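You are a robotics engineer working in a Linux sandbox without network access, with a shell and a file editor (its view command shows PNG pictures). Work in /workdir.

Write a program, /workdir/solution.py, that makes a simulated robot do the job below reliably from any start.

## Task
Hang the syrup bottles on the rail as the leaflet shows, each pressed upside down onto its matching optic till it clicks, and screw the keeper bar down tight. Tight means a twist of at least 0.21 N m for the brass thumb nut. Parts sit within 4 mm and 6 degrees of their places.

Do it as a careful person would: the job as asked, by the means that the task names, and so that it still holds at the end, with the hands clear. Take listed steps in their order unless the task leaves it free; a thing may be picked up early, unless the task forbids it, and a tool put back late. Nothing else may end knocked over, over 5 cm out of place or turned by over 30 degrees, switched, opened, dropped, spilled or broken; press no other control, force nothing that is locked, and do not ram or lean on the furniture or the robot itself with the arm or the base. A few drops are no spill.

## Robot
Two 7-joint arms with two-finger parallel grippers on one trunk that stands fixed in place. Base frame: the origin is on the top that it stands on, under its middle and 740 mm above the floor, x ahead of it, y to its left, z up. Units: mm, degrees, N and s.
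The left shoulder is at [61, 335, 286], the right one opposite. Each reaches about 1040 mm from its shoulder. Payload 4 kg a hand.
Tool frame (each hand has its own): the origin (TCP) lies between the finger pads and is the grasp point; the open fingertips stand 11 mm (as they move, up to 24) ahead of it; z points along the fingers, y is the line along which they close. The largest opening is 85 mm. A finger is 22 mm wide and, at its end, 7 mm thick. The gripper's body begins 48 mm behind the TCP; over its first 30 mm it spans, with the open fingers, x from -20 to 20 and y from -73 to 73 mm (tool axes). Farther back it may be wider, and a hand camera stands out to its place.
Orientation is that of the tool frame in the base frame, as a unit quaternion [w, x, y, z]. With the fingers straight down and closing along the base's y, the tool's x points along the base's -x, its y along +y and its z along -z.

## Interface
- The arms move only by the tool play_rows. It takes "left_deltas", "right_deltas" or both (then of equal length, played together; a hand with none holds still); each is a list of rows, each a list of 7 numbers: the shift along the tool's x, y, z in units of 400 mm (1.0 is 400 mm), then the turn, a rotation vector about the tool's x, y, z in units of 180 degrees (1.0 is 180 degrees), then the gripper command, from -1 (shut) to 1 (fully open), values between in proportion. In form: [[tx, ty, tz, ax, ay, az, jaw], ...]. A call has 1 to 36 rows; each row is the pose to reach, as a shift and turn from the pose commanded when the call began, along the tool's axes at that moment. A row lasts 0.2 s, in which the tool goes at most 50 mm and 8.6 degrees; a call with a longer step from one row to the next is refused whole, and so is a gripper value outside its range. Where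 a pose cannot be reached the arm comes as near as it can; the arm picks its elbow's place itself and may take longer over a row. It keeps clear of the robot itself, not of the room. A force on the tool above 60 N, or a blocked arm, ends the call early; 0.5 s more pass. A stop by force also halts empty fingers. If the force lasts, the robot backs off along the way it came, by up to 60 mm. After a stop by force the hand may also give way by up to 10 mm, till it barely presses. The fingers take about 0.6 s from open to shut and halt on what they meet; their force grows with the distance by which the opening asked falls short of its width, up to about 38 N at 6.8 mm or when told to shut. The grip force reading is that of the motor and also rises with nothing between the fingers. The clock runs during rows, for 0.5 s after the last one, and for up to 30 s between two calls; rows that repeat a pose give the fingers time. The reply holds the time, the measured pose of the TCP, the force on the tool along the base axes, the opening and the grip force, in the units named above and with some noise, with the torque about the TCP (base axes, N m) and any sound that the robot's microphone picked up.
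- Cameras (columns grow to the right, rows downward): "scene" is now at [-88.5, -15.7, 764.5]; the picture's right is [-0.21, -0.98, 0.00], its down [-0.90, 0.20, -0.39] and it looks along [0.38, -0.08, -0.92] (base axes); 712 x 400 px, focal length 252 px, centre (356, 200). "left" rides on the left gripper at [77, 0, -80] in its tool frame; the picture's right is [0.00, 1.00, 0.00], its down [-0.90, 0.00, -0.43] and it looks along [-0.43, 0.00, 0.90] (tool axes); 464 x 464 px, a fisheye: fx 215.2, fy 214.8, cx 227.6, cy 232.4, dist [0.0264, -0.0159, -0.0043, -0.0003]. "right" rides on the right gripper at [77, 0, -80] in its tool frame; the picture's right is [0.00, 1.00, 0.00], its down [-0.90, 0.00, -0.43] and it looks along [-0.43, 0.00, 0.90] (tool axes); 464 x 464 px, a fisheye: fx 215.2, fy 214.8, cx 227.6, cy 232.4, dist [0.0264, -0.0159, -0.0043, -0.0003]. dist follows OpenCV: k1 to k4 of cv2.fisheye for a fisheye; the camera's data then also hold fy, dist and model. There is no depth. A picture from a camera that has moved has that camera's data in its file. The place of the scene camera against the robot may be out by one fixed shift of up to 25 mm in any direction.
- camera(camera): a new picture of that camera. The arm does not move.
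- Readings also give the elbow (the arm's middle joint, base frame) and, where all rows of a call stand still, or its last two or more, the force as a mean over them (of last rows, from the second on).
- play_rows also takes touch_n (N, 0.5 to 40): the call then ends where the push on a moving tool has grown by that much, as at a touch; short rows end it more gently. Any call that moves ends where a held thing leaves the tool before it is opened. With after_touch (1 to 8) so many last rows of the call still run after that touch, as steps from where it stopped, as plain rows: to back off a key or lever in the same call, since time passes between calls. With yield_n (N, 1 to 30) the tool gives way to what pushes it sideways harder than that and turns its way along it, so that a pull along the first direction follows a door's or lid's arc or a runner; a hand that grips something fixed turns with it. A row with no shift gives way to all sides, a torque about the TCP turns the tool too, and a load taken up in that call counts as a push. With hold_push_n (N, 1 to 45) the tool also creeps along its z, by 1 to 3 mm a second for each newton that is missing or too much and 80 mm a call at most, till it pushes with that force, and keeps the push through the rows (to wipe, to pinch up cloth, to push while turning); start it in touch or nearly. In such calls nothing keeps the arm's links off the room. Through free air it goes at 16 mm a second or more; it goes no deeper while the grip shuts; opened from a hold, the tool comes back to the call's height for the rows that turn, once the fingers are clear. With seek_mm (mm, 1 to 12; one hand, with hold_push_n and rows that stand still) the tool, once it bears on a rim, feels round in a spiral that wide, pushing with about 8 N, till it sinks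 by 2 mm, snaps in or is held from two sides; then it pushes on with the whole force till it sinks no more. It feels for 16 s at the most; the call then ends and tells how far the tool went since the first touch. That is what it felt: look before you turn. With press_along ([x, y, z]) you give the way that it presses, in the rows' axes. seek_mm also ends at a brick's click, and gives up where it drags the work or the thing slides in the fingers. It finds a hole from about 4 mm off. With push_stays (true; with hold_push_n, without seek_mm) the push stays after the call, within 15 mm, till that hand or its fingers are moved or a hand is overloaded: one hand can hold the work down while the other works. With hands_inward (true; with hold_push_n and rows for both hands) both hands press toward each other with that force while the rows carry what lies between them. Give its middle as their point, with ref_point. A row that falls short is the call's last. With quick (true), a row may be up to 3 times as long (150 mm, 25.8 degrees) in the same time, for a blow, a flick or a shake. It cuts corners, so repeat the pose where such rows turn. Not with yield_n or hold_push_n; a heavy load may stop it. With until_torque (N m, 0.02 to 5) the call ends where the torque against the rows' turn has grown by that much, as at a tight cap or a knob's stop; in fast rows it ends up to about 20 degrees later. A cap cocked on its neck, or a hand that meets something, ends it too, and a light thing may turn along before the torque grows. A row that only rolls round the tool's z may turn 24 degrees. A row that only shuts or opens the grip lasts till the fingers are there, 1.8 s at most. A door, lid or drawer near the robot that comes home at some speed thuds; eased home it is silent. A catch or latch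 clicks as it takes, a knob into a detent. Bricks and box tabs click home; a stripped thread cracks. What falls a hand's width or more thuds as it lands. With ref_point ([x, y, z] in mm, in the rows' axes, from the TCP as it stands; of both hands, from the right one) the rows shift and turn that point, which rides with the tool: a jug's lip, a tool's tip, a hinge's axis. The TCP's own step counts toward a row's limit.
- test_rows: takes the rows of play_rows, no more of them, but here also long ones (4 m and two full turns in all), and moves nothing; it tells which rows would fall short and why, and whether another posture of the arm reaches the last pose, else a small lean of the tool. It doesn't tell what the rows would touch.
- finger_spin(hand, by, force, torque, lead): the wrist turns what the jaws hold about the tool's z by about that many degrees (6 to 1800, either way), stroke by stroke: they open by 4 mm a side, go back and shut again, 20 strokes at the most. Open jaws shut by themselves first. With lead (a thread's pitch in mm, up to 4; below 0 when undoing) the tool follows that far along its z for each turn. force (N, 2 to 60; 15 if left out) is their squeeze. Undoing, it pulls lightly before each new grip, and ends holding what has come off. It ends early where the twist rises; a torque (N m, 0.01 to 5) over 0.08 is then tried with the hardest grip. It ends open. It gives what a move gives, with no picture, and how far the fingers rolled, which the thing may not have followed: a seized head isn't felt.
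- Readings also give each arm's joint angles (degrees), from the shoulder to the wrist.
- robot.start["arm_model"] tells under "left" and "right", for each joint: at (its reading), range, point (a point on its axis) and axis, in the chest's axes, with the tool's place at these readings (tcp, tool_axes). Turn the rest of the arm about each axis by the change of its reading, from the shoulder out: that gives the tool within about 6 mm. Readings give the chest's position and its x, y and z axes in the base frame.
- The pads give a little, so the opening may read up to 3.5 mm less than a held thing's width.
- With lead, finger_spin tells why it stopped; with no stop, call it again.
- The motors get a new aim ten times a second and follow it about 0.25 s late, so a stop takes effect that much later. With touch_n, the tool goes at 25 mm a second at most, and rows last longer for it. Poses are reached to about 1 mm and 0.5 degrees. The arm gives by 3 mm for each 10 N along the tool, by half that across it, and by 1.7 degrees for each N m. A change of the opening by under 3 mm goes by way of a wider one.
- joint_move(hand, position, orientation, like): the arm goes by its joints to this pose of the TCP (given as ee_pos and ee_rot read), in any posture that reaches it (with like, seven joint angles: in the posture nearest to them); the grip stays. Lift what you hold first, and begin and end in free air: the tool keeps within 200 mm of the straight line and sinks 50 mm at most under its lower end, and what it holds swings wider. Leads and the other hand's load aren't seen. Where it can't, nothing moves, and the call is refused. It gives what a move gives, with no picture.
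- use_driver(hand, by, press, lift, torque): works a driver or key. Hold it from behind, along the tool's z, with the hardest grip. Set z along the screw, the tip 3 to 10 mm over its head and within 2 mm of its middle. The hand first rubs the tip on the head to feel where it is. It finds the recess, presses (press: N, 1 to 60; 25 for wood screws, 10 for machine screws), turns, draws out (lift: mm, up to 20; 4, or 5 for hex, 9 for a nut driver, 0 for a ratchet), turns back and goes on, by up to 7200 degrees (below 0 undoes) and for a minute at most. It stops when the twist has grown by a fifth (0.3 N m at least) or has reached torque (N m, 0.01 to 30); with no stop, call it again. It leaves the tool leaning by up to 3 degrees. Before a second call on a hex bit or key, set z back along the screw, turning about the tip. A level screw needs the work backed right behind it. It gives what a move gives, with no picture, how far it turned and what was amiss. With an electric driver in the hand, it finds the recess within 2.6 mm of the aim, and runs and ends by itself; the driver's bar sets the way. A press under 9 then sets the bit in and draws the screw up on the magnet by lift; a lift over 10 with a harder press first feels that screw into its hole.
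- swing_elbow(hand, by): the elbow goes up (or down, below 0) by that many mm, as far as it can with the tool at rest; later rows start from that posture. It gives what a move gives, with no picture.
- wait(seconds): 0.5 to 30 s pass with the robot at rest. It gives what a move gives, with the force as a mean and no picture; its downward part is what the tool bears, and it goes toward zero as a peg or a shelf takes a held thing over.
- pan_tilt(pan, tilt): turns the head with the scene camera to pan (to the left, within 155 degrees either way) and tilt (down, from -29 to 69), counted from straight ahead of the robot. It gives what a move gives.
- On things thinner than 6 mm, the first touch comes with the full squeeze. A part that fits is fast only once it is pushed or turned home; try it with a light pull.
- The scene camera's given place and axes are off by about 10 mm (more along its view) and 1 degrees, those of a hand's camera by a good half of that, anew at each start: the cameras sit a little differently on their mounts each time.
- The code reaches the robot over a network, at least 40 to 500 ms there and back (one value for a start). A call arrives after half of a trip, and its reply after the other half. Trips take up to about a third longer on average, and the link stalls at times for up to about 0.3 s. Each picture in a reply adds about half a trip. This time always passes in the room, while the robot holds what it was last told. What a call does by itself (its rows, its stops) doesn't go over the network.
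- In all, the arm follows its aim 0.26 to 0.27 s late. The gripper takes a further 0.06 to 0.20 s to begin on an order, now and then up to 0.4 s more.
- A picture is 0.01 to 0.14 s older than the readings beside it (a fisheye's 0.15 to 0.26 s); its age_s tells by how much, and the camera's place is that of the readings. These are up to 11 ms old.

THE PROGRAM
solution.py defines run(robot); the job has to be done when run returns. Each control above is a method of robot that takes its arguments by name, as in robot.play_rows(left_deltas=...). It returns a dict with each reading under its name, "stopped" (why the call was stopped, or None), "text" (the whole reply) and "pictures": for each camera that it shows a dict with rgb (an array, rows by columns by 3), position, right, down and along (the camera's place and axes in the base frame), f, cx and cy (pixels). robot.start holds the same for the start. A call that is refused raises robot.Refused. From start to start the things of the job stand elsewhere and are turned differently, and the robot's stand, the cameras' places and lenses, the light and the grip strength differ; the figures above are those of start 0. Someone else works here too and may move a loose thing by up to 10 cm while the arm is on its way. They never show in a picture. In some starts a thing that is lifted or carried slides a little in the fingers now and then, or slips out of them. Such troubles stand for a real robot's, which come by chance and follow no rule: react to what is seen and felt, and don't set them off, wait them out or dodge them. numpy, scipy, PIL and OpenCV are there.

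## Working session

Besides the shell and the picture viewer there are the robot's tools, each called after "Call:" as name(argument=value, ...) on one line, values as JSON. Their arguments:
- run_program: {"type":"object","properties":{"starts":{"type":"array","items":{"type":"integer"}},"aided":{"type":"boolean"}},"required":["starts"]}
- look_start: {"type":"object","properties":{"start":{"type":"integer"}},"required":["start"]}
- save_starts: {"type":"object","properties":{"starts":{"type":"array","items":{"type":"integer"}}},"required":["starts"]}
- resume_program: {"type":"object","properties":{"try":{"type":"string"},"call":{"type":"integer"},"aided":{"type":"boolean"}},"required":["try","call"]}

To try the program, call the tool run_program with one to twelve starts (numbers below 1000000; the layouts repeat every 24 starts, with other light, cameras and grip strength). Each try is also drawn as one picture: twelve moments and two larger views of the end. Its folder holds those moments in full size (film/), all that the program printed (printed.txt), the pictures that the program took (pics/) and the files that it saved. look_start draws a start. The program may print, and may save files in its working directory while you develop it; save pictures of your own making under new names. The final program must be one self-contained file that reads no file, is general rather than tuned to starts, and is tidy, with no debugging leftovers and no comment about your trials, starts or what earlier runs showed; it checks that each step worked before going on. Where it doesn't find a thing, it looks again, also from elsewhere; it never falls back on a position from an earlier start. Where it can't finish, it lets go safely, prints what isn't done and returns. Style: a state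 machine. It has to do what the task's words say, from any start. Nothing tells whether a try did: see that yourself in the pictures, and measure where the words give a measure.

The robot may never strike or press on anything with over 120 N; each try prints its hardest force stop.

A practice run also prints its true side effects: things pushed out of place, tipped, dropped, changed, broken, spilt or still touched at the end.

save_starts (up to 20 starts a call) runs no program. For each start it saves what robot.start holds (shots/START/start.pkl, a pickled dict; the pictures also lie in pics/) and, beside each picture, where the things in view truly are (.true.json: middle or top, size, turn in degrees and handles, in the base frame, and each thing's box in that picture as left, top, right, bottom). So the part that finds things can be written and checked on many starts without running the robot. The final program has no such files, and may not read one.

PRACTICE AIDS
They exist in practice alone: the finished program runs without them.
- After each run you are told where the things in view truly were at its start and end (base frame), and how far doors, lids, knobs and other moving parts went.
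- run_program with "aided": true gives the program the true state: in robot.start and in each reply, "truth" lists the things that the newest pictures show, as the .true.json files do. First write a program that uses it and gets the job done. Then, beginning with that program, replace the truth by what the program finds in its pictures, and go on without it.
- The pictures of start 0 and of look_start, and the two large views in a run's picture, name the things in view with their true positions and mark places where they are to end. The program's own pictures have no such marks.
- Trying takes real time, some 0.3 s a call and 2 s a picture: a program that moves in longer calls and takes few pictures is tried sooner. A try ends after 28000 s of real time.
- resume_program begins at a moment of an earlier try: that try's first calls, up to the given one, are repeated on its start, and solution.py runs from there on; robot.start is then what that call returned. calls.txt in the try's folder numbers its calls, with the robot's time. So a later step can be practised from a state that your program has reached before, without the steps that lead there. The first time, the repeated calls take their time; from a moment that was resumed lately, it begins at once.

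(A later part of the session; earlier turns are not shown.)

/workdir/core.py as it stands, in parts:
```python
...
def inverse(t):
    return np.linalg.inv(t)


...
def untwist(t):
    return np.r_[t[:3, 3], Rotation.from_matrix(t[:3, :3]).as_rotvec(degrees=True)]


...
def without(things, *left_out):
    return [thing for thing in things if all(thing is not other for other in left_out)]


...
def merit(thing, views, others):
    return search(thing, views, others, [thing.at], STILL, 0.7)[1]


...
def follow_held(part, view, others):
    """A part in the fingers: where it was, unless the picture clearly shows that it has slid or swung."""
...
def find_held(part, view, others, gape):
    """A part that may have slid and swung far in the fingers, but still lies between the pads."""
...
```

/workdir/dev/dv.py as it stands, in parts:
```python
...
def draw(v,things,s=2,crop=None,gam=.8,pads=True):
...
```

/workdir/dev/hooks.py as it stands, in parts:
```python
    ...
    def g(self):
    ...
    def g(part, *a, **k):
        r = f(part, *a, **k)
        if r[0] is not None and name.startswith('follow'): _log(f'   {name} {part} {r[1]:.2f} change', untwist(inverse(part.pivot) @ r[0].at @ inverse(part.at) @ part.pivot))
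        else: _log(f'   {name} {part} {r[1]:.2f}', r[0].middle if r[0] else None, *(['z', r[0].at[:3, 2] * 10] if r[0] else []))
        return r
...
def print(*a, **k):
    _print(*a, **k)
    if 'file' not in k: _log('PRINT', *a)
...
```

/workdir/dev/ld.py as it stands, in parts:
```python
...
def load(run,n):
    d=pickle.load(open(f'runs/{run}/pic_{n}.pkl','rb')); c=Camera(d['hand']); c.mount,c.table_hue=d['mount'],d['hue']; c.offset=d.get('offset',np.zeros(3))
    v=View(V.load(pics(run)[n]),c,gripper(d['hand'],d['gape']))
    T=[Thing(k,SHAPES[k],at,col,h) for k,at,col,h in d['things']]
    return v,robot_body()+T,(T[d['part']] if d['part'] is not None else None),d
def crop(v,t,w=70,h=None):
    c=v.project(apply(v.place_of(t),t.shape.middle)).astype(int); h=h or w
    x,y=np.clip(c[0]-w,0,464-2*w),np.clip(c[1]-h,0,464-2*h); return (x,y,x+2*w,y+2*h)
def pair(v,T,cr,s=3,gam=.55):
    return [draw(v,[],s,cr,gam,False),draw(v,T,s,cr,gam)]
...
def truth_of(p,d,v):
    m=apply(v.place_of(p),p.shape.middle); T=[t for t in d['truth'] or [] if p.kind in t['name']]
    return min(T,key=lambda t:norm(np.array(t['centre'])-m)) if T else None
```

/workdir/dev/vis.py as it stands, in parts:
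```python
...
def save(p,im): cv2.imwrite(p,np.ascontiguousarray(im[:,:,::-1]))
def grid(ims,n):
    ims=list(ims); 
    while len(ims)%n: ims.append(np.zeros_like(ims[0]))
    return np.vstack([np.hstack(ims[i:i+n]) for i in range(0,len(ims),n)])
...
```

View /workdir/runs/023_start74/film.png

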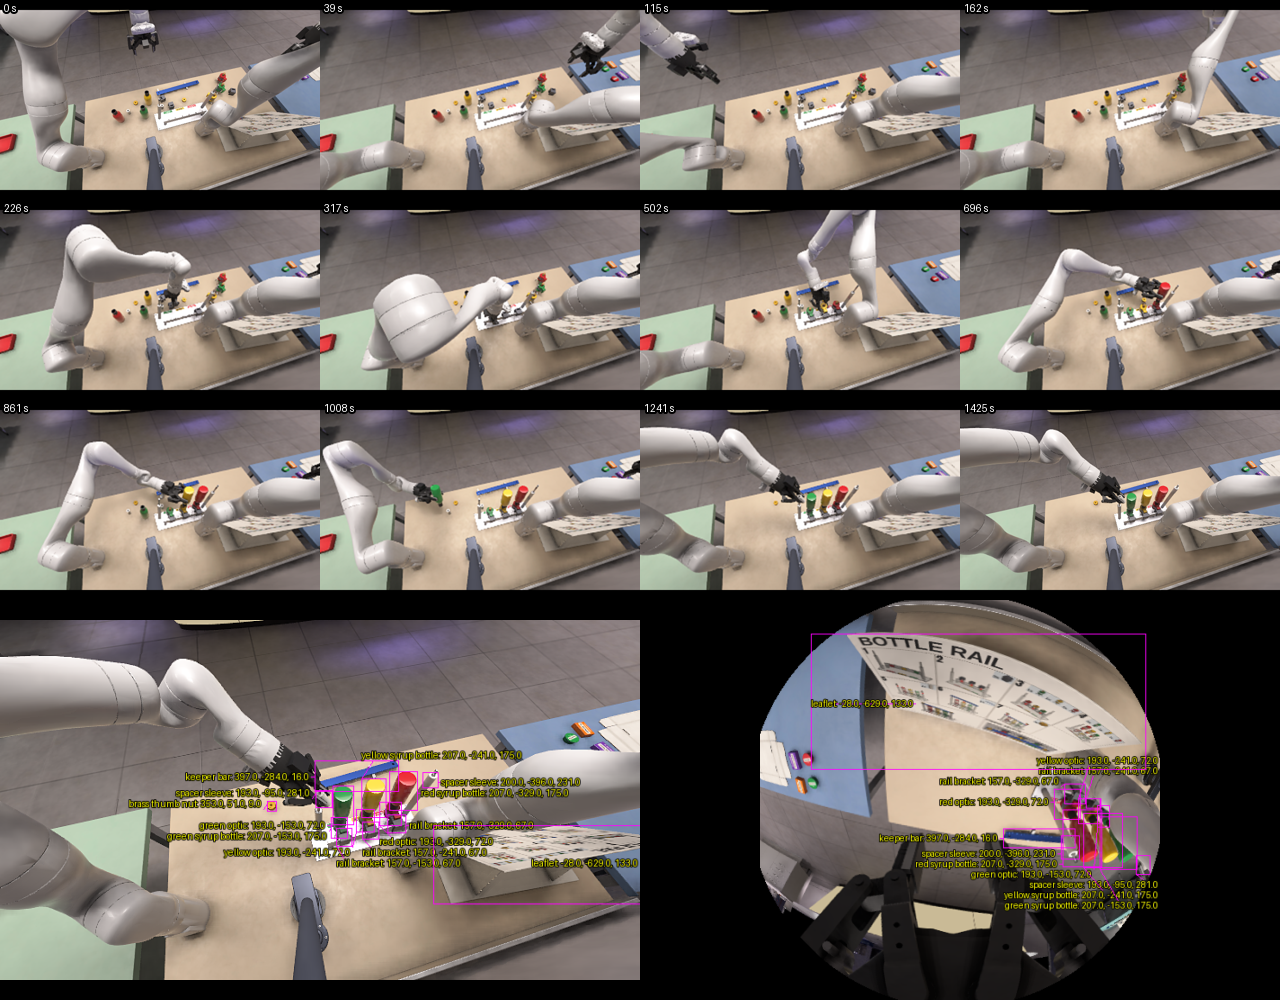

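```bash
cd /workdir && cat dev/ld.py; cat dev/l2.py; cat src/h_fit.py
```

```text
from dev.dv import *
import re,os
def pics(run):
    P=sorted(glob.glob(f'runs/{run}/pics/*t.png'),key=lambda p:int(os.path.basename(p).split('_')[0])); P=[p for p in P if not os.path.basename(p).startswith('000')]
    N=sorted(int(re.findall(r'pic_(\d+)',f)[0]) for f in glob.glob(f'runs/{run}/pic_*.pkl'))
    return dict(zip(N[::-1],P[::-1])) if int(run[:3])<21 else dict(zip(N,P[len(P)-len(N):] if len(P)>len(N)+1 else P))
def load(run,n):
    d=pickle.load(open(f'runs/{run}/pic_{n}.pkl','rb')); c=Camera(d['hand']); c.mount,c.table_hue=d['mount'],d['hue']; c.offset=d.get('offset',np.zeros(3))
    v=View(V.load(pics(run)[n]),c,gripper(d['hand'],d['gape']))
    T=[Thing(k,SHAPES[k],at,col,h) for k,at,col,h in d['things']]
    return v,robot_body()+T,(T[d['part']] if d['part'] is not None else None),d
def crop(v,t,w=70,h=None):
    c=v.project(apply(v.place_of(t),t.shape.middle)).astype(int); h=h or w
    x,y=np.clip(c[0]-w,0,464-2*w),np.clip(c[1]-h,0,464-2*h); return (x,y,x+2*w,y+2*h)
def pair(v,T,cr,s=3,gam=.55):
    return [draw(v,[],s,cr,gam,False),draw(v,T,s,cr,gam)]
def load2(run,n):
    v,T,p,d=load(run,n); f=f'dev/scenes/cal_{run}.pkl'
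    if os.path.exists(f):
        C,sa=pickle.load(open(f,'rb')); v.camera.mount=C[v.hand][0]
    return v,T,p,d
def truth_of(p,d,v):
    m=apply(v.place_of(p),p.shape.middle); T=[t for t in d['truth'] or [] if p.kind in t['name']]
    return min(T,key=lambda t:norm(np.array(t['centre'])-m)) if T else None
from dev.ld import *
import sys
ims=[]
for a in sys.argv[1:]:
    run,n=a.split(':'); v,T,p,d=load(run,int(n)); O=without(T,p); tr=truth_of(p,d,v)
    f,m=follow_part(p,v,O); g,m2=lay(p,[v],O,p.middle,(p.shape.middle[2],),9)
    print(a,'was',p.middle,yaw_of(p.at),'follow',m,f.middle,yaw_of(f.at),'lay',m2,g.middle,g.at[:3,2],yaw_of(g.at),'truth',tr['centre'],tr['yaw']-90,tr['tilt'])
    cr=crop(v,f,58); ims+=pair(v,[f],cr,4,.6)+[draw(v,[g],4,cr,.6)]
V.save('v/a.png',V.grid(ims,3))
STILL = np.zeros((1, 3))
# How far a pose may be off, along and about the axes of the thing's pivot.
ON_TABLE = (10, 10, 0.05, 0.02, 0.02, 10)
FALLEN = (10, 10, 1, 1.5, 1.5, 10)
LEANING = (10, 10, 4, 15, 15, 10)
BAR_ON_TABLE = (5, 5, 0.5, 0.3, 2, 3)
BAR_ANYHOW = (5, 5, 3, 2, 8, 3)
IN_PLACE = (2, 2, 0.7, 0.3, 0.3, 0.5)
IN_FINGERS = (0.4, 0.02, 0.4, 0.01, 0.3, 0.01)
SLID = (1.5, 0.02, 1.5, 0.01, 1.5, 0.01)
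AT_HAND = (0.15, 0.15, 0.15, 0.05, 0.05, 0.05)
CAMERA_FREEDOM = (5, 5, 8, 0.7, 0.7, 0.7, 0.5, 0.5, 0.3)
AS_SEEN = (0.4, 0.4, 0.4, 0.01, 0.3, 0.01)


def lattice(*spans):
    """Shifts on a grid; each span is (half width, step)."""
    axes = [np.arange(-int(half / step), int(half / step) + 1) * step for half, step in spans]
    return np.stack(np.meshgrid(*axes, *[[0.0]] * (3 - len(spans))), -1).reshape(-1, 3)


def stretch(way, half, step):
    """Shifts along one line."""
    return lattice((half, step))[:, :1] * unit(way)


def without(things, *left_out):
    return [thing for thing in things if all(thing is not other for other in left_out)]


def search(thing, views, others, seeds, moves, blur=1.2):
    """The best pose among the seeds and their moves, and how well the views bear it out, from 0 to 1."""
    slack = norm(moves).max() + max(norm(apply(seed, thing.shape.middle) - apply(seeds[0], thing.shape.middle)) for seed in seeds)
    blockers = [view.blockers(thing.moved(seeds[0]), without(others, thing), slack) for view in views]
    merits = []
    for seed in seeds:
        sums, counts = map(sum, zip(*[view.support(thing.moved(seed), near, moves, blur) for view, near in zip(views, blockers)]))
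        edges, patches = sums / (counts + [[4], [1]])
        merits.append(0.6 * edges + 0.4 * patches if thing.shape.patches else edges)
    i, j = np.unravel_index(np.argmax(merits), (len(seeds), len(moves)))
    return shifted(seeds[i], moves[j]), float(merits[i][j])


def merit(thing, views, others):
    return search(thing, views, others, [thing.at], STILL, 0.7)[1]


def sharpness(point, view, others):
    """The pixels to the millimetre with which a view shows this point, less for what hides it."""
    points = point + lattice((12, 12), (12, 12))
    blockers = view.blockers(Thing("point", SHAPES["nut"], pose(point)), others)
    return (view.in_sight(points, blockers).mean() + 0.01) * view.scale(point)


def nearest_views(point, views, others, count=4):
    """The views that show this point best."""
    return sorted(views, key=lambda view: -sharpness(point, view, others))[:count]


def edge_terms(view, thing, others, reach):
    """Edge misses in pixels, their weights, and how a twist of the thing or a change of the camera changes them."""
    points, pixels, normals = view.edges(thing, view.blockers(thing, others))
    if not len(points):
        return np.zeros(0), np.zeros(0), np.zeros((0, 6)), np.zeros((0, 9))
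    miss, weight = view.match(pixels, normals, reach)
    p = apply(inverse(view.eye), points)
    slope = np.column_stack([np.sum((view.lens(p + 0.01 * e) - pixels) * normals, 1) / 0.01 for e in np.eye(3)])
    pivot, in_base = view.tool if thing.hand else thing.pivot, slope @ view.eye[:3, :3].T
    own = in_base @ pivot[:3, :3]
    return (miss, weight / (1 + (miss / (0.25 * reach)) ** 2),
            np.hstack([own, np.radians(np.cross(apply(inverse(pivot), points), own))]),
            -np.hstack([slope, np.radians(np.cross(p, slope)), in_base * (not thing.hand)]))


def fit(free, views, others, reaches=(3, 3, 2, 2, 1.5, 1.5), cameras=()):
    """Draw the things onto the pictures' edges, each within its freedom, and correct the named cameras with them."""
    things, split = list(free), 6 * len(free)
    spread = np.concatenate([*free.values(), *[CAMERA_FREEDOM] * len(cameras)])
    gone = np.concatenate([np.zeros(split), *[np.r_[untwist(camera.mount), camera.offset] for camera in cameras]])
    for reach in reaches:
        h, g = np.diag(spread ** -2.0), -gone / spread ** 2
        for (i, thing), view in itertools.product(enumerate(things), views):
            if thing.hand in (None, view.hand):
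                miss, weight, by_thing, by_camera = edge_terms(view, thing, [*without(others, *things), *things], reach)
                j = np.hstack([np.kron(np.arange(len(things)) == i, by_thing),
                               *[by_camera * (camera is view.camera) for camera in cameras]])
                h, g = h + j.T @ (j * weight[:, None]), g + j.T @ (weight * miss)
        change = np.linalg.solve(h, g)
        gone += change
        for thing, step in zip(things, change[:split].reshape(-1, 6)):
            thing.at = thing.pivot @ twist(step) @ inverse(thing.pivot) @ thing.at
        for camera, step in zip(cameras, change[split:].reshape(-1, 9)):
            camera.mount, camera.offset = camera.mount @ twist(step[:6]), camera.offset + step[6:]
```

```bash
cd /workdir && cat src/d_parts.py src/c_view.py
```

```text
# Every part's frame has x toward the stand's front, y along the rail and z up, as the part stands on the table.
PITCH = 88.0
RAIL_X, RAIL_TOP = -29.0, 80.4
PLATE_X, PLATE_Y, PLATE_TOP = 58.3, 184.7, 8.3
POST_X, POST_Y, POST_TOP, STUD_TOP = 20.7, 155.0, 209.0, 275.0
SLOT_X, SLOT_TOP, POCKET_X, BRACKET_TOP = -7.3, 34.3, 8.2, 42.0
TONGUE_X, TONGUE_END, HOOK_UNDERSIDE, COLLAR_TOP, CORK_TOP = -34.4, 43.8, 67.6, 80.4, 103.0
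BOTTLE_HEIGHT, SLEEVE_HEIGHT, BAR_THICKNESS, NUT_HEIGHT = 150.0, 45.0, 8.0, 18.0
OPTIC_X, SAG, SAG_CENTRE = 21.0, 3.0, (13.0, 0.0, 72.0)
THREAD_PITCH, THREAD_LENGTH = 1.25, 7.5
LABEL_ARC = 80.5
TABLE_BACK, TABLE_FRONT, TABLE_SIDE = -390.0, 295.0, 650.0


def rectangle(shape, x, y, z):
    """A flat rectangle's edges; one of x, y and z is a number, the other two are ranges."""
    spans = [np.atleast_1d(v) for v in (x, y, z)]
    a, b, c, d = (tuple(p) for p in itertools.product(*spans))
    shape.loop(a, b, d, c)


def make_stand():
    s = Shape(4.0)
    s.box((-PLATE_X, PLATE_X), (-PLATE_Y, PLATE_Y), (0, PLATE_TOP), edges="")
    rectangle(s, (-PLATE_X, PLATE_X), (-PLATE_Y, PLATE_Y), PLATE_TOP)
    s.box((RAIL_X - 4.4, RAIL_X + 4.4), (-140, 140), (40.7, RAIL_TOP))
    for side in (1, -1):
        at = (POST_X, POST_Y * side)
        s.box((RAIL_X - 8, RAIL_X + 8), (124 * side, 140 * side), (PLATE_TOP, 40.7), edges="")
        s.lathe([(10, 8), (10, POST_TOP)], at)
        s.spacing = 2.0
        s.lathe([(4, POST_TOP), (4, STUD_TOP)], at)
        s.ring(10, POST_TOP, at)
        s.ring(4, STUD_TOP, at)
        s.spacing = 4.0
    s.spacing = 2.0
    for y in (-PITCH, 0, PITCH):
        rectangle(s, (39, 55.2), (y - 30.6, y + 30.6), PLATE_TOP)
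        s.box((39, 55.2), (y - 30.6, y + 30.6), (0, PLATE_TOP + 0.2), edges="")
        rectangle(s, RAIL_X + 4.4, (y - 17, y + 17), (45.3, 75.2))
        s.paint("vivid", [42, 52], [y - 27, y + 27], [PLATE_TOP])
        s.paint("vivid", [RAIL_X + 4.4], [y - 10, y + 10], [52, 68])
        s.paint("plain", [28, 47], [y - 44, y + 44], [PLATE_TOP])
        for side in (-20.7, 20.7):
            s.lathe([(4, RAIL_TOP), (1.7, 88.5)], (RAIL_X, y + side))
    return s


def make_bracket():
    s, width = Shape(2.0), (-16.8, 16.8)
    back, front, slot = -18.7, 17.6, (SLOT_X - 5.45, SLOT_X + 5.45)
    for x, low in (((back, slot[0]), 0), ((slot[1], front), 0), ((back, front), SLOT_TOP)):
        s.box(x, width, (low, BRACKET_TOP), edges="")
    side = [(back, 0), (back, BRACKET_TOP), (front, BRACKET_TOP), (front, 0),
            (slot[1], 0), (slot[1], SLOT_TOP), (slot[0], SLOT_TOP), (slot[0], 0)]
    for y in width:
        s.loop(*[(x, y, z) for x, z in side])
    for x, z in side:
        s.line((x, width[0], z), (x, width[1], z))
    rectangle(s, (POCKET_X - 4.5, POCKET_X + 4.5), (-10.5, 10.5), BRACKET_TOP)
    s.paint("dark", [POCKET_X - 1, POCKET_X + 1], [-6, 0, 6], [BRACKET_TOP])
    s.paint("grey", [-13, -5], [-11, 0, 11], [BRACKET_TOP])
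    s.paint("grey", [back, front], [-9, 9], [12, 30])
    s.paint("grey", [7], width, [12, 30])
    s.paint("grey", [7], [-11, 0, 11], [0])
    return s


def make_optic():
    s, width = Shape(2.0), (-9.9, 9.9)
    s.lathe([(22, 0), (22, 12)], outline=False)
    s.lathe([(9.2, 22.8), (20.7, 33.5), (20.7, 47)])
    s.lathe([(19.5, 47), (19.5, 66.3)], outline=False)
    s.lathe([(20.7, 66.3), (20.7, COLLAR_TOP)])
    s.lathe([(8.5, COLLAR_TOP), (8.5, 99), (7.3, CORK_TOP)])
    for radius, z in ((20.7, 47), (20.7, 66.3), (20.7, COLLAR_TOP), (8.5, COLLAR_TOP), (7.3, CORK_TOP)):
        s.ring(radius, z)
    back, inner, top = TONGUE_X - 3.9, TONGUE_X + 3.9, 76.7
    s.box((back, -15), width, (HOOK_UNDERSIDE, top), edges="")
    s.box((back, inner), width, (TONGUE_END, top), edges="")
    side = [(-18, top), (back, top), (back, TONGUE_END), (inner, TONGUE_END), (inner, HOOK_UNDERSIDE),
            (-18, HOOK_UNDERSIDE)]
    for y in width:
        for (x0, z0), (x1, z1) in zip(side, side[1:]):
            s.line((x0, y, z0), (x1, y, z1))
    for x, z in side[1:4]:
        s.line((x, width[0], z), (x, width[1], z))
    s.paint_round("own", 16, [COLLAR_TOP], range(0, 360, 45))
    s.paint_round("own", 20.7, [40, 73], range(0, 360, 45))
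    s.paint("own", [-35, -30, -25], [-6, 6], [top])
    s.paint("own", [back], [-5, 5], [52, 68])
    s.paint("own", [TONGUE_X], width, [52, 68])
    return s


def make_bottle():
    s = Shape(3.0)
    s.lathe([(24.4, 2), (24.4, 96), (21.8, 107), (14.5, 121)])
    s.ring(24, 1.5)
    s.spacing = 2.0
    s.lathe([(13.1, 121), (13.1, BOTTLE_HEIGHT)])
    for radius, z in ((13.1, 122.5), (13.1, BOTTLE_HEIGHT), (10, BOTTLE_HEIGHT)):
        s.ring(radius, z)
    for z in (21.3, 80.5):
        s.ring(24.4, z, arc=(-LABEL_ARC, LABEL_ARC))
    for a in np.radians([-LABEL_ARC, LABEL_ARC]):
        s.line(*[(24.4 * np.cos(a), 24.4 * np.sin(a), z) for z in (21.3, 80.5)])
    s.paint_round("own", 24.4, [10, 88])
    s.paint_round("own", 19.2, [112])
    s.paint_round("dark", 13.1, [130, 142], range(0, 360, 45))
    return s


def make_tube(steps, bores, tone):
    """A tube; steps lists (radius, foot, top) upward, and bores holds the hole's radius at both ends."""
    s = Shape(1.5)
    for radius, foot, top in steps:
        s.lathe([(radius, foot), (radius, top)])
        s.ring(radius, foot)
        s.ring(radius, top)
    s.paint_round(tone, radius, np.linspace(foot, top, 5)[1::2], range(0, 360, 60))
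    for radius, bore, z in zip((steps[0][0], steps[-1][0]), bores, (0, steps[-1][2])):
        s.ring(bore, z)
        s.paint_round(tone, (radius + bore) / 2, [z], range(0, 360, 45))
        s.paint("bore", [-0.7, 0.7], [-0.7, 0.7], [z])
    return s


def make_bar():
    s = Shape(8.0)
    s.box((-15, 15), (-172, 172), (0, BAR_THICKNESS), edges="y")
    s.spacing = 1.5
    for side in (-1, 1):
        rectangle(s, (-15, 15), 172 * side, (0, BAR_THICKNESS))
        for z in (0, BAR_THICKNESS):
            s.ring(5, z, (0, POST_Y * side))
    s.paint("blue", [-9, 9], [-167, *range(-135, 136, 30), 167], [BAR_THICKNESS])
    return s


def make_rest():
    s = Shape(3.0)
    for y in (-110, 110):
        s.box((-30, 30), (y - 6, y + 6), (0, 12))
        s.paint("white", [-24, -12, 0, 12, 24], [y], [12])
        s.paint("dull", [-39, -35, 35, 39], [y], [12])
    s.box((-8, 8), (-104, 104), (0, 3), edges="")
    return s


def make_leaflet():
    """The board's own plane: x out of its face, y along its foot, z up its slope."""
    s = Shape(6.0)
    s.box((-30, 0), (-210, 210), (0, 300), edges="")
    rectangle(s, 0, (-210, 210), (0, 300))
    rectangle(s, 0, (8.6, 193.2), (15, 74))
    rectangle(s, 0, (30, 170), (26.2, 41.5))
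    s.paint("grey", [0], [-190, -30, 120, 190], [8, 120, 170])
    s.paint("vivid", [0], [56, 101, 146], [20, 48])
    return s


def make_solid(*boxes, lathes=()):
    s = Shape()
    for box in boxes:
        s.box(*box, edges="")
    for profile, at in lathes:
        s.lathe(profile, at, outline=False)
    return s


SHAPES = {"stand": make_stand(), "bracket": make_bracket(), "optic": make_optic(), "bottle": make_bottle(),
          "sleeve": make_tube([(10.7, 0, SLEEVE_HEIGHT)], (4.8, 4.8), "steel"),
          "nut": make_tube([(11, 0, 4), (15.6, 4, NUT_HEIGHT)], (5, 3.7), "brass"),
          "bar": make_bar(), "rest": make_rest(), "leaflet": make_leaflet()}

# The ways in which a part can lie on the table, other than upright.
LYING, OVERTURNED = turn(EY, 90), turn(EY, 180)
LIES = {kind: [SHAPES[kind].resting(rotation) for rotation in rotations] for kind, rotations in {
    "bracket": [*LYING @ turn(EZ, [0, 90, 180, 270]), OVERTURNED],
    "optic": LYING @ turn(EZ, [0, 55, -55, 107, -107]),
    "bottle": [LYING], "sleeve": [LYING], "nut": [LYING, OVERTURNED], "bar": []}.items()}

# Balls (x, y, z, radius) that hold a carried part.
LOAD_BALLS = {
    "bracket": [(x, y, z, 13) for x in (-8, 8) for y in (-7, 7) for z in (10, 32)],
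    "optic": [(0, 0, 16, 24), (0, 0, 42, 23), (0, 0, 68, 24), (0, 0, 94, 11), (-31, 0, 68, 13), (-34, 0, 52, 12)],
    "bottle": [(0, 0, z, 27) for z in (18, 45, 72, 98)] + [(0, 0, 137, 16)],
    "sleeve": [(0, 0, z, 13) for z in (9, 23, 36)],
    "nut": [(0, 0, 9, 17)],
    "bar": [(0, y, 4, 17) for y in range(-160, 161, 20)],
}
MOUNT = pose((77.0, 0.0, -80.0), np.array([[0, -0.9024, -0.4308], [1, 0, 0], [0, -0.4308, 0.9024]]))
UNMOUNT = inverse(MOUNT)
COLOURS = ("green", "yellow", "red")


class Thing:
    """A shape at a pose (in the base frame, or in that of the hand that holds it), with views that show it there."""

    def __init__(self, kind, shape, at, colour=None, hand=None):
        self.kind, self.shape, self.at, self.colour, self.hand = kind, shape, at, colour, hand
        self.views = []

    def __str__(self):
        return f"{self.colour} {self.kind}" if self.colour else self.kind

    def tone(self, name):
        return self.colour if name == "own" else name

    def moved(self, at):
        return Thing(self.kind, self.shape, at, self.colour, self.hand)

    @property
    def middle(self):
        return apply(self.at, self.shape.middle)

    @property
    def pivot(self):
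        """The frame in which its pose is corrected."""
        return np.eye(4) if self.hand else upright(*self.middle, yaw_of(self.at))


class Camera:
    """What is learnt of a hand's camera: how it sits off its mount, how its arm's readings are off, the table's hue."""

    def __init__(self, hand):
        self.hand, self.mount, self.offset, self.table_hue = hand, np.eye(4), np.zeros(3), -0.28


def sample(image, pixels, how=cv2.INTER_LINEAR):
    flat = np.asarray(pixels, np.float32).reshape(-1, 2)
    rows = np.zeros((len(flat) // 1024 + 1, 1024, 2), np.float32)
    rows.reshape(-1, 2)[:len(flat)] = flat
    out = cv2.remap(image, rows, None, how)
    return out.reshape(-1, *image.shape[2:])[:len(flat)].reshape(*pixels.shape[:-1], *image.shape[2:])


def ramp(value, zero, one):
    return np.clip((value - zero) / (one - zero), 0, 1)


class View:
    """One picture of a hand's camera."""

    def __init__(self, picture, camera, screen):
        self.camera, self.hand, self.screen = camera, camera.hand, screen
        axes = np.column_stack([picture[k] for k in ("right", "down", "along")])
        self.given = pose(picture["position"], Rotation.from_matrix(axes).as_matrix())
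        self.focal = np.array([picture["f"], picture["fy"]], float)
        self.centre = np.array([picture["cx"], picture["cy"]], float)
        self.dist = np.array(picture["dist"], float)
        self.rgb = np.array(picture["rgb"], np.uint8)

    @property
    def eye(self):
        return shifted(self.given @ self.camera.mount, self.camera.offset)

    @property
    def tool(self):
        return shifted(self.given @ UNMOUNT, self.camera.offset)

    def lens(self, p):
        r = np.hypot(p[..., 0], p[..., 1]) + 1e-9
        t = np.minimum(np.arctan2(r, p[..., 2]), 1.4)
        s, k = t * t, self.dist
        bent = t * (1 + s * (k[0] + s * (k[1] + s * (k[2] + s * k[3]))))
        return self.centre + self.focal * p[..., :2] * (bent / r)[..., None]

    def project(self, points):
        return self.lens(apply(inverse(self.eye), points))

    def scale(self, point):
        """Pixels to the millimetre at this point."""
        return self.focal[0] / norm(point - self.eye[:3, 3])

    def inside(self, pixels, border=8):
        size = np.array(self.rgb.shape[1::-1])
        return (norm(pixels - self.centre) < 240 - border) & ((pixels > border) & (pixels < size - border)).all(-1)

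    def place_of(self, thing):
        return self.tool @ thing.at if thing.hand else thing.at

    def blockers(self, thing, others, slack=5.0):
        """The things that may stand between the camera and this thing, were it to move by slack."""
        if thing.kind == "pads":
            return []
        things = [thing] + [t for t in [*others, self.screen] if t is not thing and t.hand in (None, self.hand)]
        toward = np.array([apply(self.place_of(t), t.shape.middle) for t in things]) - self.eye[:3, 3]
        radii, depth = np.array([t.shape.radius + slack * (t is thing) for t in things]), norm(toward)
        cones = np.where(depth > radii, np.degrees(np.arcsin(np.minimum(radii / depth, 1))), 180)
        near = (depth - radii < depth[0] + radii[0]) & (angle_between(toward, toward[0]) < cones + cones[0])
        return [t for t, close in zip(things[1:], near[1:]) if close]

    def in_sight(self, points, blockers, own=None):
        """Which of these points (base frame) the picture shows."""
        eye, seen = self.eye[:3, 3], self.inside(self.project(points))
        for thing in [own] * (own is not None) + blockers:
            if seen.any():
                back = inverse(self.place_of(thing))
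                seen[seen] = ~thing.shape.hides(apply(back, points[seen]), apply(back, eye), -0.3 if thing is own else 0.8)
        return seen

    def clear(self, things, floor):
        """One at the pixels that show the plane at this height, zero at the rim and where it is hidden."""
        size, eye = self.rgb.shape[1::-1], self.eye
        offset = (np.stack(np.meshgrid(*[np.arange(2, n, 4) for n in size]), -1) - self.centre) / self.focal
        rays = np.dstack([unit(offset) * np.sin(norm(offset))[..., None], np.cos(norm(offset))]) @ eye[:3, :3].T
        ground = eye[:3, 3] + rays * (eye[2, 3] - floor) / np.maximum(-rays[..., 2:], 0.1)
        seen = self.in_sight(ground.reshape(-1, 3), [self.screen, *things]).reshape(rays.shape[:2])
        return cv2.resize(cv2.erode(np.float32(seen), None), size)

    def edges(self, thing, blockers, most=400):
        """The thing's edge points in sight (base frame), their pixels and the edges' normals there."""
        at = self.place_of(thing)
        points, tangents = thing.shape.edges(apply(inverse(at), self.eye[:3, 3]))
        every = len(points) // (2 * most) + 1
        points, tangents = apply(at, points[::every]), tangents[::every] @ at[:3, :3].T
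        pixels = self.project(points)
        step = self.project(points + 0.2 * tangents) - pixels
        seen = self.in_sight(points, blockers, thing) & (norm(step) > 0.05 * self.scale(points))
        return points[seen], pixels[seen], unit(step[seen][:, ::-1] * [1, -1])

    @functools.lru_cache(maxsize=18)
    def gradients(self, blur):
        """The colours' slopes along the picture's columns and rows, in 64ths."""
        rgb = np.float32(self.rgb)
        soft = cv2.GaussianBlur(128 * (rgb / 128) ** 1.5 / 1.5, (0, 0), blur)
        level = (cv2.GaussianBlur(rgb.mean(2), (0, 0), 6)[..., None] + 10) / 128
        return [np.int16(np.clip(2 * cv2.Scharr(soft, -1, *d) / level, -3e4, 3e4)) for d in ((1, 0), (0, 1))]

    def slopes(self, pixels, normals, blur=0.7):
        """How fast the colour changes across and along edges with these normals at these pixels."""
        gx, gy = (sample(g, pixels, cv2.INTER_CUBIC if blur < 1 else cv2.INTER_LINEAR) for g in self.gradients(blur))
        nx, ny = np.float32(normals[..., :1] / 64), np.float32(normals[..., 1:] / 64)
        return norm(gx * nx + gy * ny), norm(gy * nx - gx * ny)

    def match(self, pixels, normals, reach):
        """For each edge point, the distance along its normal to the picture's edge, and a weight."""
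        steps = np.arange(-reach - 1, reach + 1.01, 0.5)
        at = pixels[:, None] + steps[:, None] * normals[:, None]
        along = normals[:, None, ::-1] * [1, -1]
        c = sum(self.slopes(at + s * along, normals[:, None])[0] for s in (-0.8, 0.8)) / 2
        mid = c[:, 1:-1]
        peak = (mid >= c[:, :-2]) & (mid > c[:, 2:])
        merit = peak * mid / (mid + 8) * np.exp(-0.5 * (steps[1:-1] / (0.7 * reach)) ** 2)
        i, k = np.arange(len(c)), merit.argmax(1) + 1
        low, top, high = c[i, k - 1], c[i, k], c[i, k + 1]
        offset = steps[k] + 0.25 * (low - high) / np.minimum(low - 2 * top + high, -1e-6)
        weight = (merit.max(1) > 0) * np.clip((top - 1.5) / 6, 0, 1)
        return np.where(weight > 0, offset, 0), weight

    @property
    def hues(self):
        """The logarithms of red and of blue over green."""
        red, green, blue = cv2.GaussianBlur(np.float32(self.rgb) + 8, (0, 0), 0.7).transpose(2, 0, 1)
        return np.log(red / green), np.log(blue / green)

    def tones(self):
        """For each named tone, how far each pixel has it, from 0 to 255."""
        (r, b), grey = self.hues, self.rgb.mean(2, dtype=np.float32)
        level = cv2.GaussianBlur(grey + 4, (0, 0), 0.6)
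        light = level / (np.float32(cv2.medianBlur(np.uint8(grey), 61)) + 4)
        tones = {"green": ramp(r, -0.06, -0.25) * ramp(b, 0.02, -0.1),
                 "yellow": ramp(b, -0.33, -0.55) * ramp(r, -0.2, -0.05) * ramp(r, 0.6, 0.45),
                 "red": ramp(r, 0.25, 0.45) * ramp(b / np.maximum(r, 0.1), -0.9, -0.5),
                 "blue": ramp(b, 0.08, 0.2) * ramp(r, -0.15, -0.35),
                 "dark": ramp(light, 0.8, 0.55)}
        tones["vivid"] = np.max([tones[colour] for colour in COLOURS], axis=0)
        tones["plain"] = 1 - np.maximum(tones["vivid"], tones["blue"])
        tones["grey"] = tones["plain"] * ramp(b - r - self.camera.table_hue, 0.05, 0.15)
        tones["white"] = np.maximum(tones["grey"] * ramp(light, 0.9, 1.08), tones["plain"] * ramp(light, 1.02, 1.1))
        tones["dull"] = 1 - tones["white"]
        tones["steel"] = np.maximum(tones["white"], tones["grey"] * ramp(light, 0.6, 0.8))
        tones["brass"] = np.maximum(tones["yellow"], ramp(light, 1.0, 1.08))
        slope = np.hypot(*[norm(np.float32(g)) for g in self.gradients(0.7)]) / 64
        tones["busy"] = cv2.erode(tones["plain"], None, iterations=2) * ramp(slope, 1.5, 5)
        shiny = np.float32(np.maximum(tones["steel"], tones["brass"]))
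        rings = [cv2.circle(np.zeros((2 * n + 1,) * 2, np.uint8), (n, n), n, 1) for n in (3, 4, 5, 7, 9, 12, 16)]
        tones["bore"] = np.max([ramp(level / cv2.erode(level, ring), 0.95, 0.8)
                                * ramp(cv2.filter2D(shiny, -1, ring / ring.sum()), 0.2, 0.6) for ring in rings], axis=0)
        return {name: np.uint8(255 * tone) for name, tone in tones.items()}

    def tone(self, name, pixels):
        return sample(self.tones[name], pixels) / 255

    def support(self, thing, blockers, moves, blur):
        """Evidence for the thing after each move: sums and counts, of its edges and of its patches."""
        at = self.place_of(thing)
        moves = (moves @ self.tool[:3, :3].T if thing.hand else moves)[:, None]
        weight = min(self.scale(apply(at, thing.shape.middle)), 1.0) ** 2
        sums, counts = np.zeros((2, len(moves))), np.zeros((2, 1))
        points, _, normals = self.edges(thing, blockers, most=400 if len(moves) == 1 else 120)
        across, along = self.slopes(self.project(points + moves), normals, blur)
        edge = np.maximum(across - along, 0)
        sums[0], counts[0] = (edge / (edge + 4 / blur)).sum(1), len(points)
        if len(thing.shape.patches):
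            points, tones = apply(at, thing.shape.patches), np.array(thing.shape.tones)
            seen = self.in_sight(points, blockers, thing)
            for tone in set(tones[seen]):
                pixels = self.project(points[seen & (tones == tone)] + moves)
                sums[1] += self.tone(thing.tone(tone), pixels).sum(1)
            counts[1] = seen.sum()
        return weight * sums, weight * counts
```

```bash
cd /workdir && cat > dev/h1.py <<'E'
# held overlays: run:n ... -> raw, as carried, follow_held, find_held
from dev.ld import *
import sys
ims=[]
for a in sys.argv[1:]:
    run,n=a.split(':'); v,T,p,d=load(run,int(n)); O=without(T,p); tr=truth_of(p,d,v)
    f,m=follow_held(p,v,O); g,m2=find_held(p,v,O,d['gape'])
    print(a,p,'as carried %.2f'%merit(p,[v],O),'follow %.2f'%m,'find %.2f'%m2,'gape',d['gape'],untwist(g.at@inverse(p.at)))
    cr=crop(v,p,80); ims+=pair(v,[p],cr,2,.6)+[draw(v,[f],2,cr,.6),draw(v,[g],2,cr,.6)]
V.save('v/a.png',V.grid(ims,4))
E
export OMP_NUM_THREADS=1 OPENBLAS_NUM_THREADS=1; python -m dev.h1 023_start74:491 023_start74:497 023_start74:463 023_start74:460 2>&1 | tail; ls runs/023_start74/pic_4[4-9]*
```

```text
  File "<frozen runpy>", line 88, in _run_code
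  File "/workdir/dev/h1.py", line 6, in <module>
    run,n=a.split(':'); v,T,p,d=load(run,int(n)); O=without(T,p); tr=truth_of(p,d,v)
                                ~~~~^^^^^^^^^^^^
  File "/workdir/dev/ld.py", line 8, in load
    d=pickle.load(open(f'runs/{run}/pic_{n}.pkl','rb')); c=Camera(d['hand']); c.mount,c.table_hue=d['mount'],d['hue']; c.offset=d.get('offset',np.zeros(3))
                  ~~~~^^^^^^^^^^^^^^^^^^^^^^^^^^^^^^^^
FileNotFoundError: [Errno 2] No such file or directory: 'runs/023_start74/pic_463.pkl'
023_start74:491 sleeve as carried 0.36 follow 0.42 find 0.55 gape 23.3 [-28.77   0.   -29.59   0.    29.3   -0.  ]
023_start74:497 sleeve as carried 0.65 follow 0.66 find 0.77 gape 23.3 [-1.1   0.   -6.89  0.   19.49 -0.  ]
runs/023_start74/pic_442.pkl
runs/023_start74/pic_450.pkl
runs/023_start74/pic_459.pkl
runs/023_start74/pic_462.pkl
runs/023_start74/pic_475.pkl
runs/023_start74/pic_483.pkl
runs/023_start74/pic_49.pkl
runs/023_start74/pic_491.pkl
runs/023_start74/pic_493.pkl
runs/023_start74/pic_497.pkl
```

```bash
cd /workdir && export OMP_NUM_THREADS=1 OPENBLAS_NUM_THREADS=1; python -m dev.h1 023_start74:491 023_start74:497 023_start74:459 2>&1 | tail
```

```text
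023_start74:491 sleeve as carried 0.36 follow 0.42 find 0.55 gape 23.3 [-28.77   0.   -29.59   0.    29.3   -0.  ]
023_start74:497 sleeve as carried 0.65 follow 0.66 find 0.77 gape 23.3 [-1.1   0.   -6.89  0.   19.49 -0.  ]
023_start74:459 sleeve as carried 0.59 follow 0.59 find 0.58 gape 22.7 [-32.05   0.   -25.6    0.    30.4   -0.  ]
```

View /workdir/v/a.png

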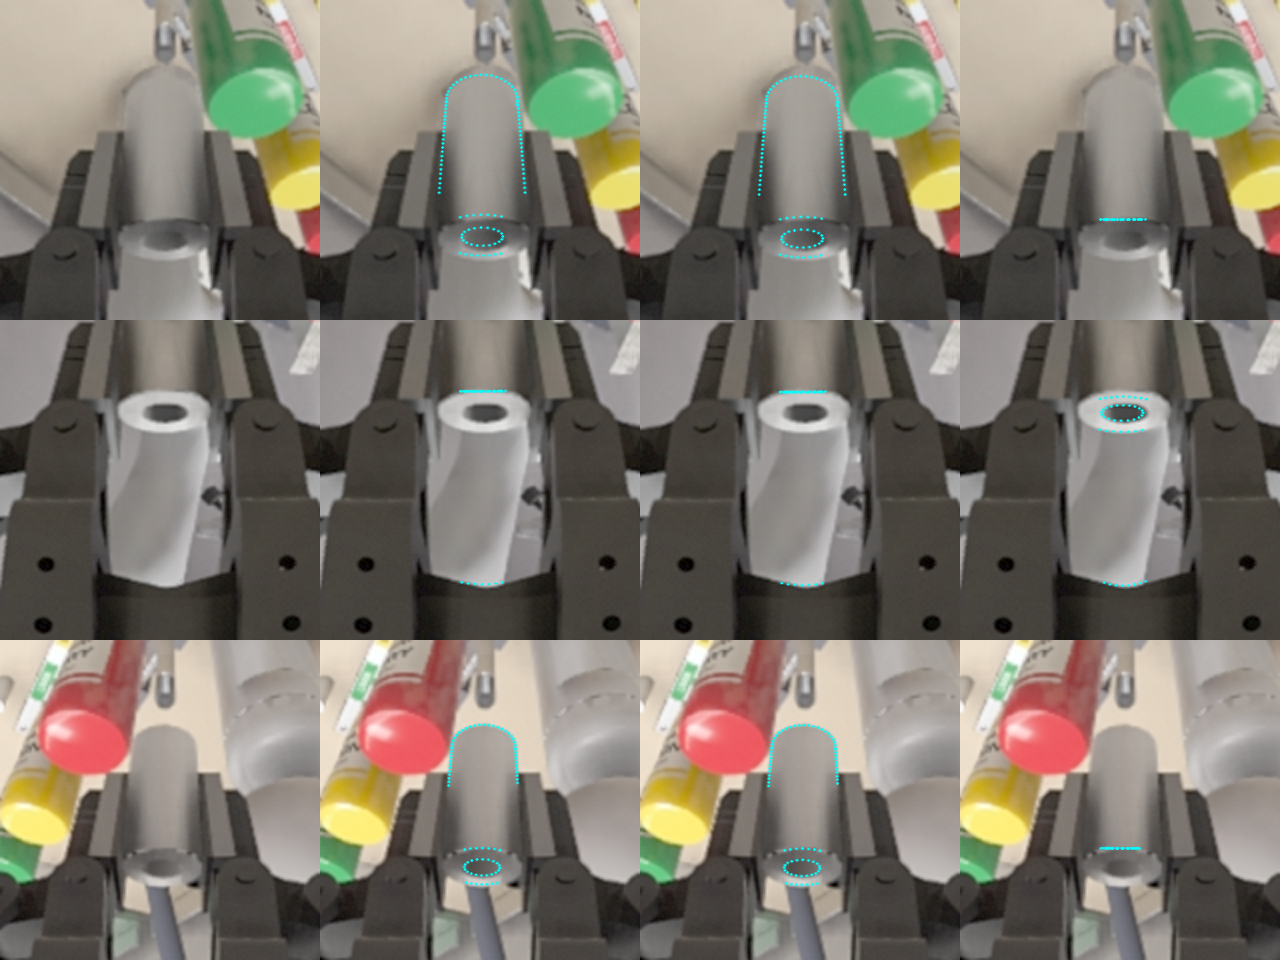

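```bash
cd /workdir && ./lg 023_start75 100 283 210
```

```text
 #100 pic right
carry #100 t=223
 #103 pic right
 sight: move [-0.4 0. -56.1] seat off [0. 0. 0.] in hand [0.6 0. -0.4 -0. 0.2 -0.] home [188.3 -239.8 83.]
 #106 pic right
PRINT Trouble: the fingers no longer hold the bracket.
PRINT The bracket has left the fingers.
 #108 {touch_n: 8} pos [236.8 -240.9 163.9] F [-0.4 0.7 -0.2] w 55.9 
 #115 pic right
 find bracket 0.78 [157.1 -240.6 67.1] z [-0. -0. 10.]
 #119 pic right
 find bracket 0.84 [156.7 -240.5 67.5] z [0. 0. 10.]
 #124 pic right
 find bracket 0.82 [156.8 -240.5 67.] z [0.1 -0. 10.]
 #128 pic right
 find bracket 0.83 [156.8 -240.4 67.] z [0.1 -0. 10.]
 #138 pic left
 find bracket 0.82 [156.8 -240.3 67.1] z [0.1 -0. 10.]
approach #138 t=349 bracket left middle bracket z [-0.1 0. -10.]
 #143 pic left
 follow_part bracket 0.86 change [-0.1 -0. 0.2 -0.1 0.8 -0.1]
 #145 {touch_n: 5} pos [159.1 -240.5 87.] F [0.8 0.4 0.3] w 54.5 
 #147 {push: 15} pos [157.7 -240.9 87.5] F [-3.6 4.9 14.2] w 36.7 
 proud -0.0 off [0.1 -0.1] tool [-0.1 0.1 0.]
 #151 pic left
 seated 0.86
approach #151 t=386 bracket right None z [1.7 3. -9.4]
 #159 pic right
 follow_part bracket 0.75 change [-0.1 0.1 0. 0. -0. 0.1]
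 #161 {touch_n: 5} pos [110.7 -564.9 40.4] F [0.3 0. 1.2] w 51.8 
carry #163 t=416
 #171 pic right
 #173 {touch_n: 3} pos [320.7 281.8 40.6] F [-0.1 0. 1.2] w 33.9 | 11 : TOUCH |
 #177 pic right
 follow_part bracket 0.74 change [-0.7 -0.1 0. 0. 0. -0.7]
approach #177 t=445 bracket left left bracket z [-0. 1.7 -9.8]
 #185 pic left
 follow_part bracket 0.75 change [0.6 -0.2 0. 0. 0. -0.4]
 #187 {touch_n: 5} pos [320.8 278.8 39.9] F [0.4 1.2 -0.2] w 54.6 
carry #189 t=480
 #191 joint_move {} pos [341.1 183.7 138.5] F [0.4 1. 0.4] w 0.0 | stopped : the held thing left the tool |
PRINT Trouble: the left arm was stopped: stopped : the held thing left the tool.
PRINT The bracket has left the fingers.
 #193 {touch_n: 8} pos [352.3 177.5 197.2] F [0.5 0.1 0.9] w 53.9 
 #197 pic left
 find bracket 0.59 [244.1 244.8 21.] z [0. 0. 10.]
 #201 pic left
 find bracket 0.66 [241.1 247.6 17.] z [-8.2 5.7 -0.]
approach #201 t=522 bracket left None z [0.5 6.4 -7.7]
 #206 pic left
 follow_part bracket 0.63 change [0. -0.1 0. -0.1 0.2 0.3]
 #208 {touch_n: 5} pos [247.1 243.6 26.2] F [-0.2 -0.1 0.6] w 48.0 
carry #210 t=572
 #213 pic left
 #215 {touch_n: 3} pos [379.9 273.6 26.1] F [1.2 -0.8 0.9] w 36.9 | 11 : TOUCH |
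 #219 pic left
 find bracket 0.62 [380.2 280.6 20.8] z [-0.1 -0.1 -10.]
 #224 pic left
 find bracket 0.62 [380.2 281.2 17.3] z [1. 10. -0.1]
approach #224 t=599 bracket left None z [0. 7.1 -7.]
 #229 pic left
 follow_part bracket 0.78 change [0.2 0. 0.4 0.2 0.5 -0.2]
 #231 {touch_n: 5} pos [379.7 289.2 26.1] F [-0.5 -0.1 0.5] w 56.3 
carry #233 t=617
 #238 pic left
 #240 {touch_n: 3} pos [380.3 270.9 29.4] F [-0.1 -0.4 0.4] w 36.8 | 11 : TOUCH |
 #244 pic left
 find bracket 0.77 [380.3 280.1 21.] z [0. 0. 10.]
 #249 pic left
 find bracket 0.75 [380.1 280.2 21.] z [0. 0. 10.]
approach #249 t=652 bracket left left bracket z [0. -0. -10.]
 #255 pic left
 follow_part bracket 0.03 change [-0.2 6. 0. 0. 0. 0.4]
 find bracket 0.74 [434.3 200.8 21.] z [0. 0. 10.]
PRINT The bracket is not where it was.
 find bracket 0.48 [401.2 412.3 18.3] z [1.7 9.9 0.]
 #259 pic left
 find bracket 0.73 [434.1 200.6 21.] z [0. 0. 10.]
approach #259 t=676 bracket left left bracket z [0. -0. -10.]
 #263 pic left
 follow_part bracket 0.81 change [-0.1 0.4 0. 0. 0. -1.1]
 #265 {touch_n: 5} pos [434.1 200.1 39.6] F [0.2 -0.1 -0.1] w 54.3 
carry #267 t=695
 #270 joint_move {} pos [130.9 -158.9 477.7] F [0.9 -0.6 0.1] w 0.0 | stopped : the held thing left the tool | heard: thud
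PRINT Trouble: the left arm was stopped: stopped : the held thing left the tool.
PRINT The bracket has left the fingers.
 #272 {touch_n: 8} pos [120.5 -137.8 532.7] F [-1.1 -0.6 -0.7] w 53.9 
 #277 pic left
 find bracket 0.64 [334.7 -98. 21.] z [0. 0. 10.]
 #280 pic left
 find bracket 0.68 [334.3 -98.5 21.] z [0. 0. 10.]
PRINT Trouble: no hand can bring the left bracket to its place.
finish #280 t=722
PRINT Not done: left bracket, green optic, yellow optic, red optic, green bottle, yellow bottle, red bottle, right sleeve, left sleeve, bar, right nut, left nut.
```

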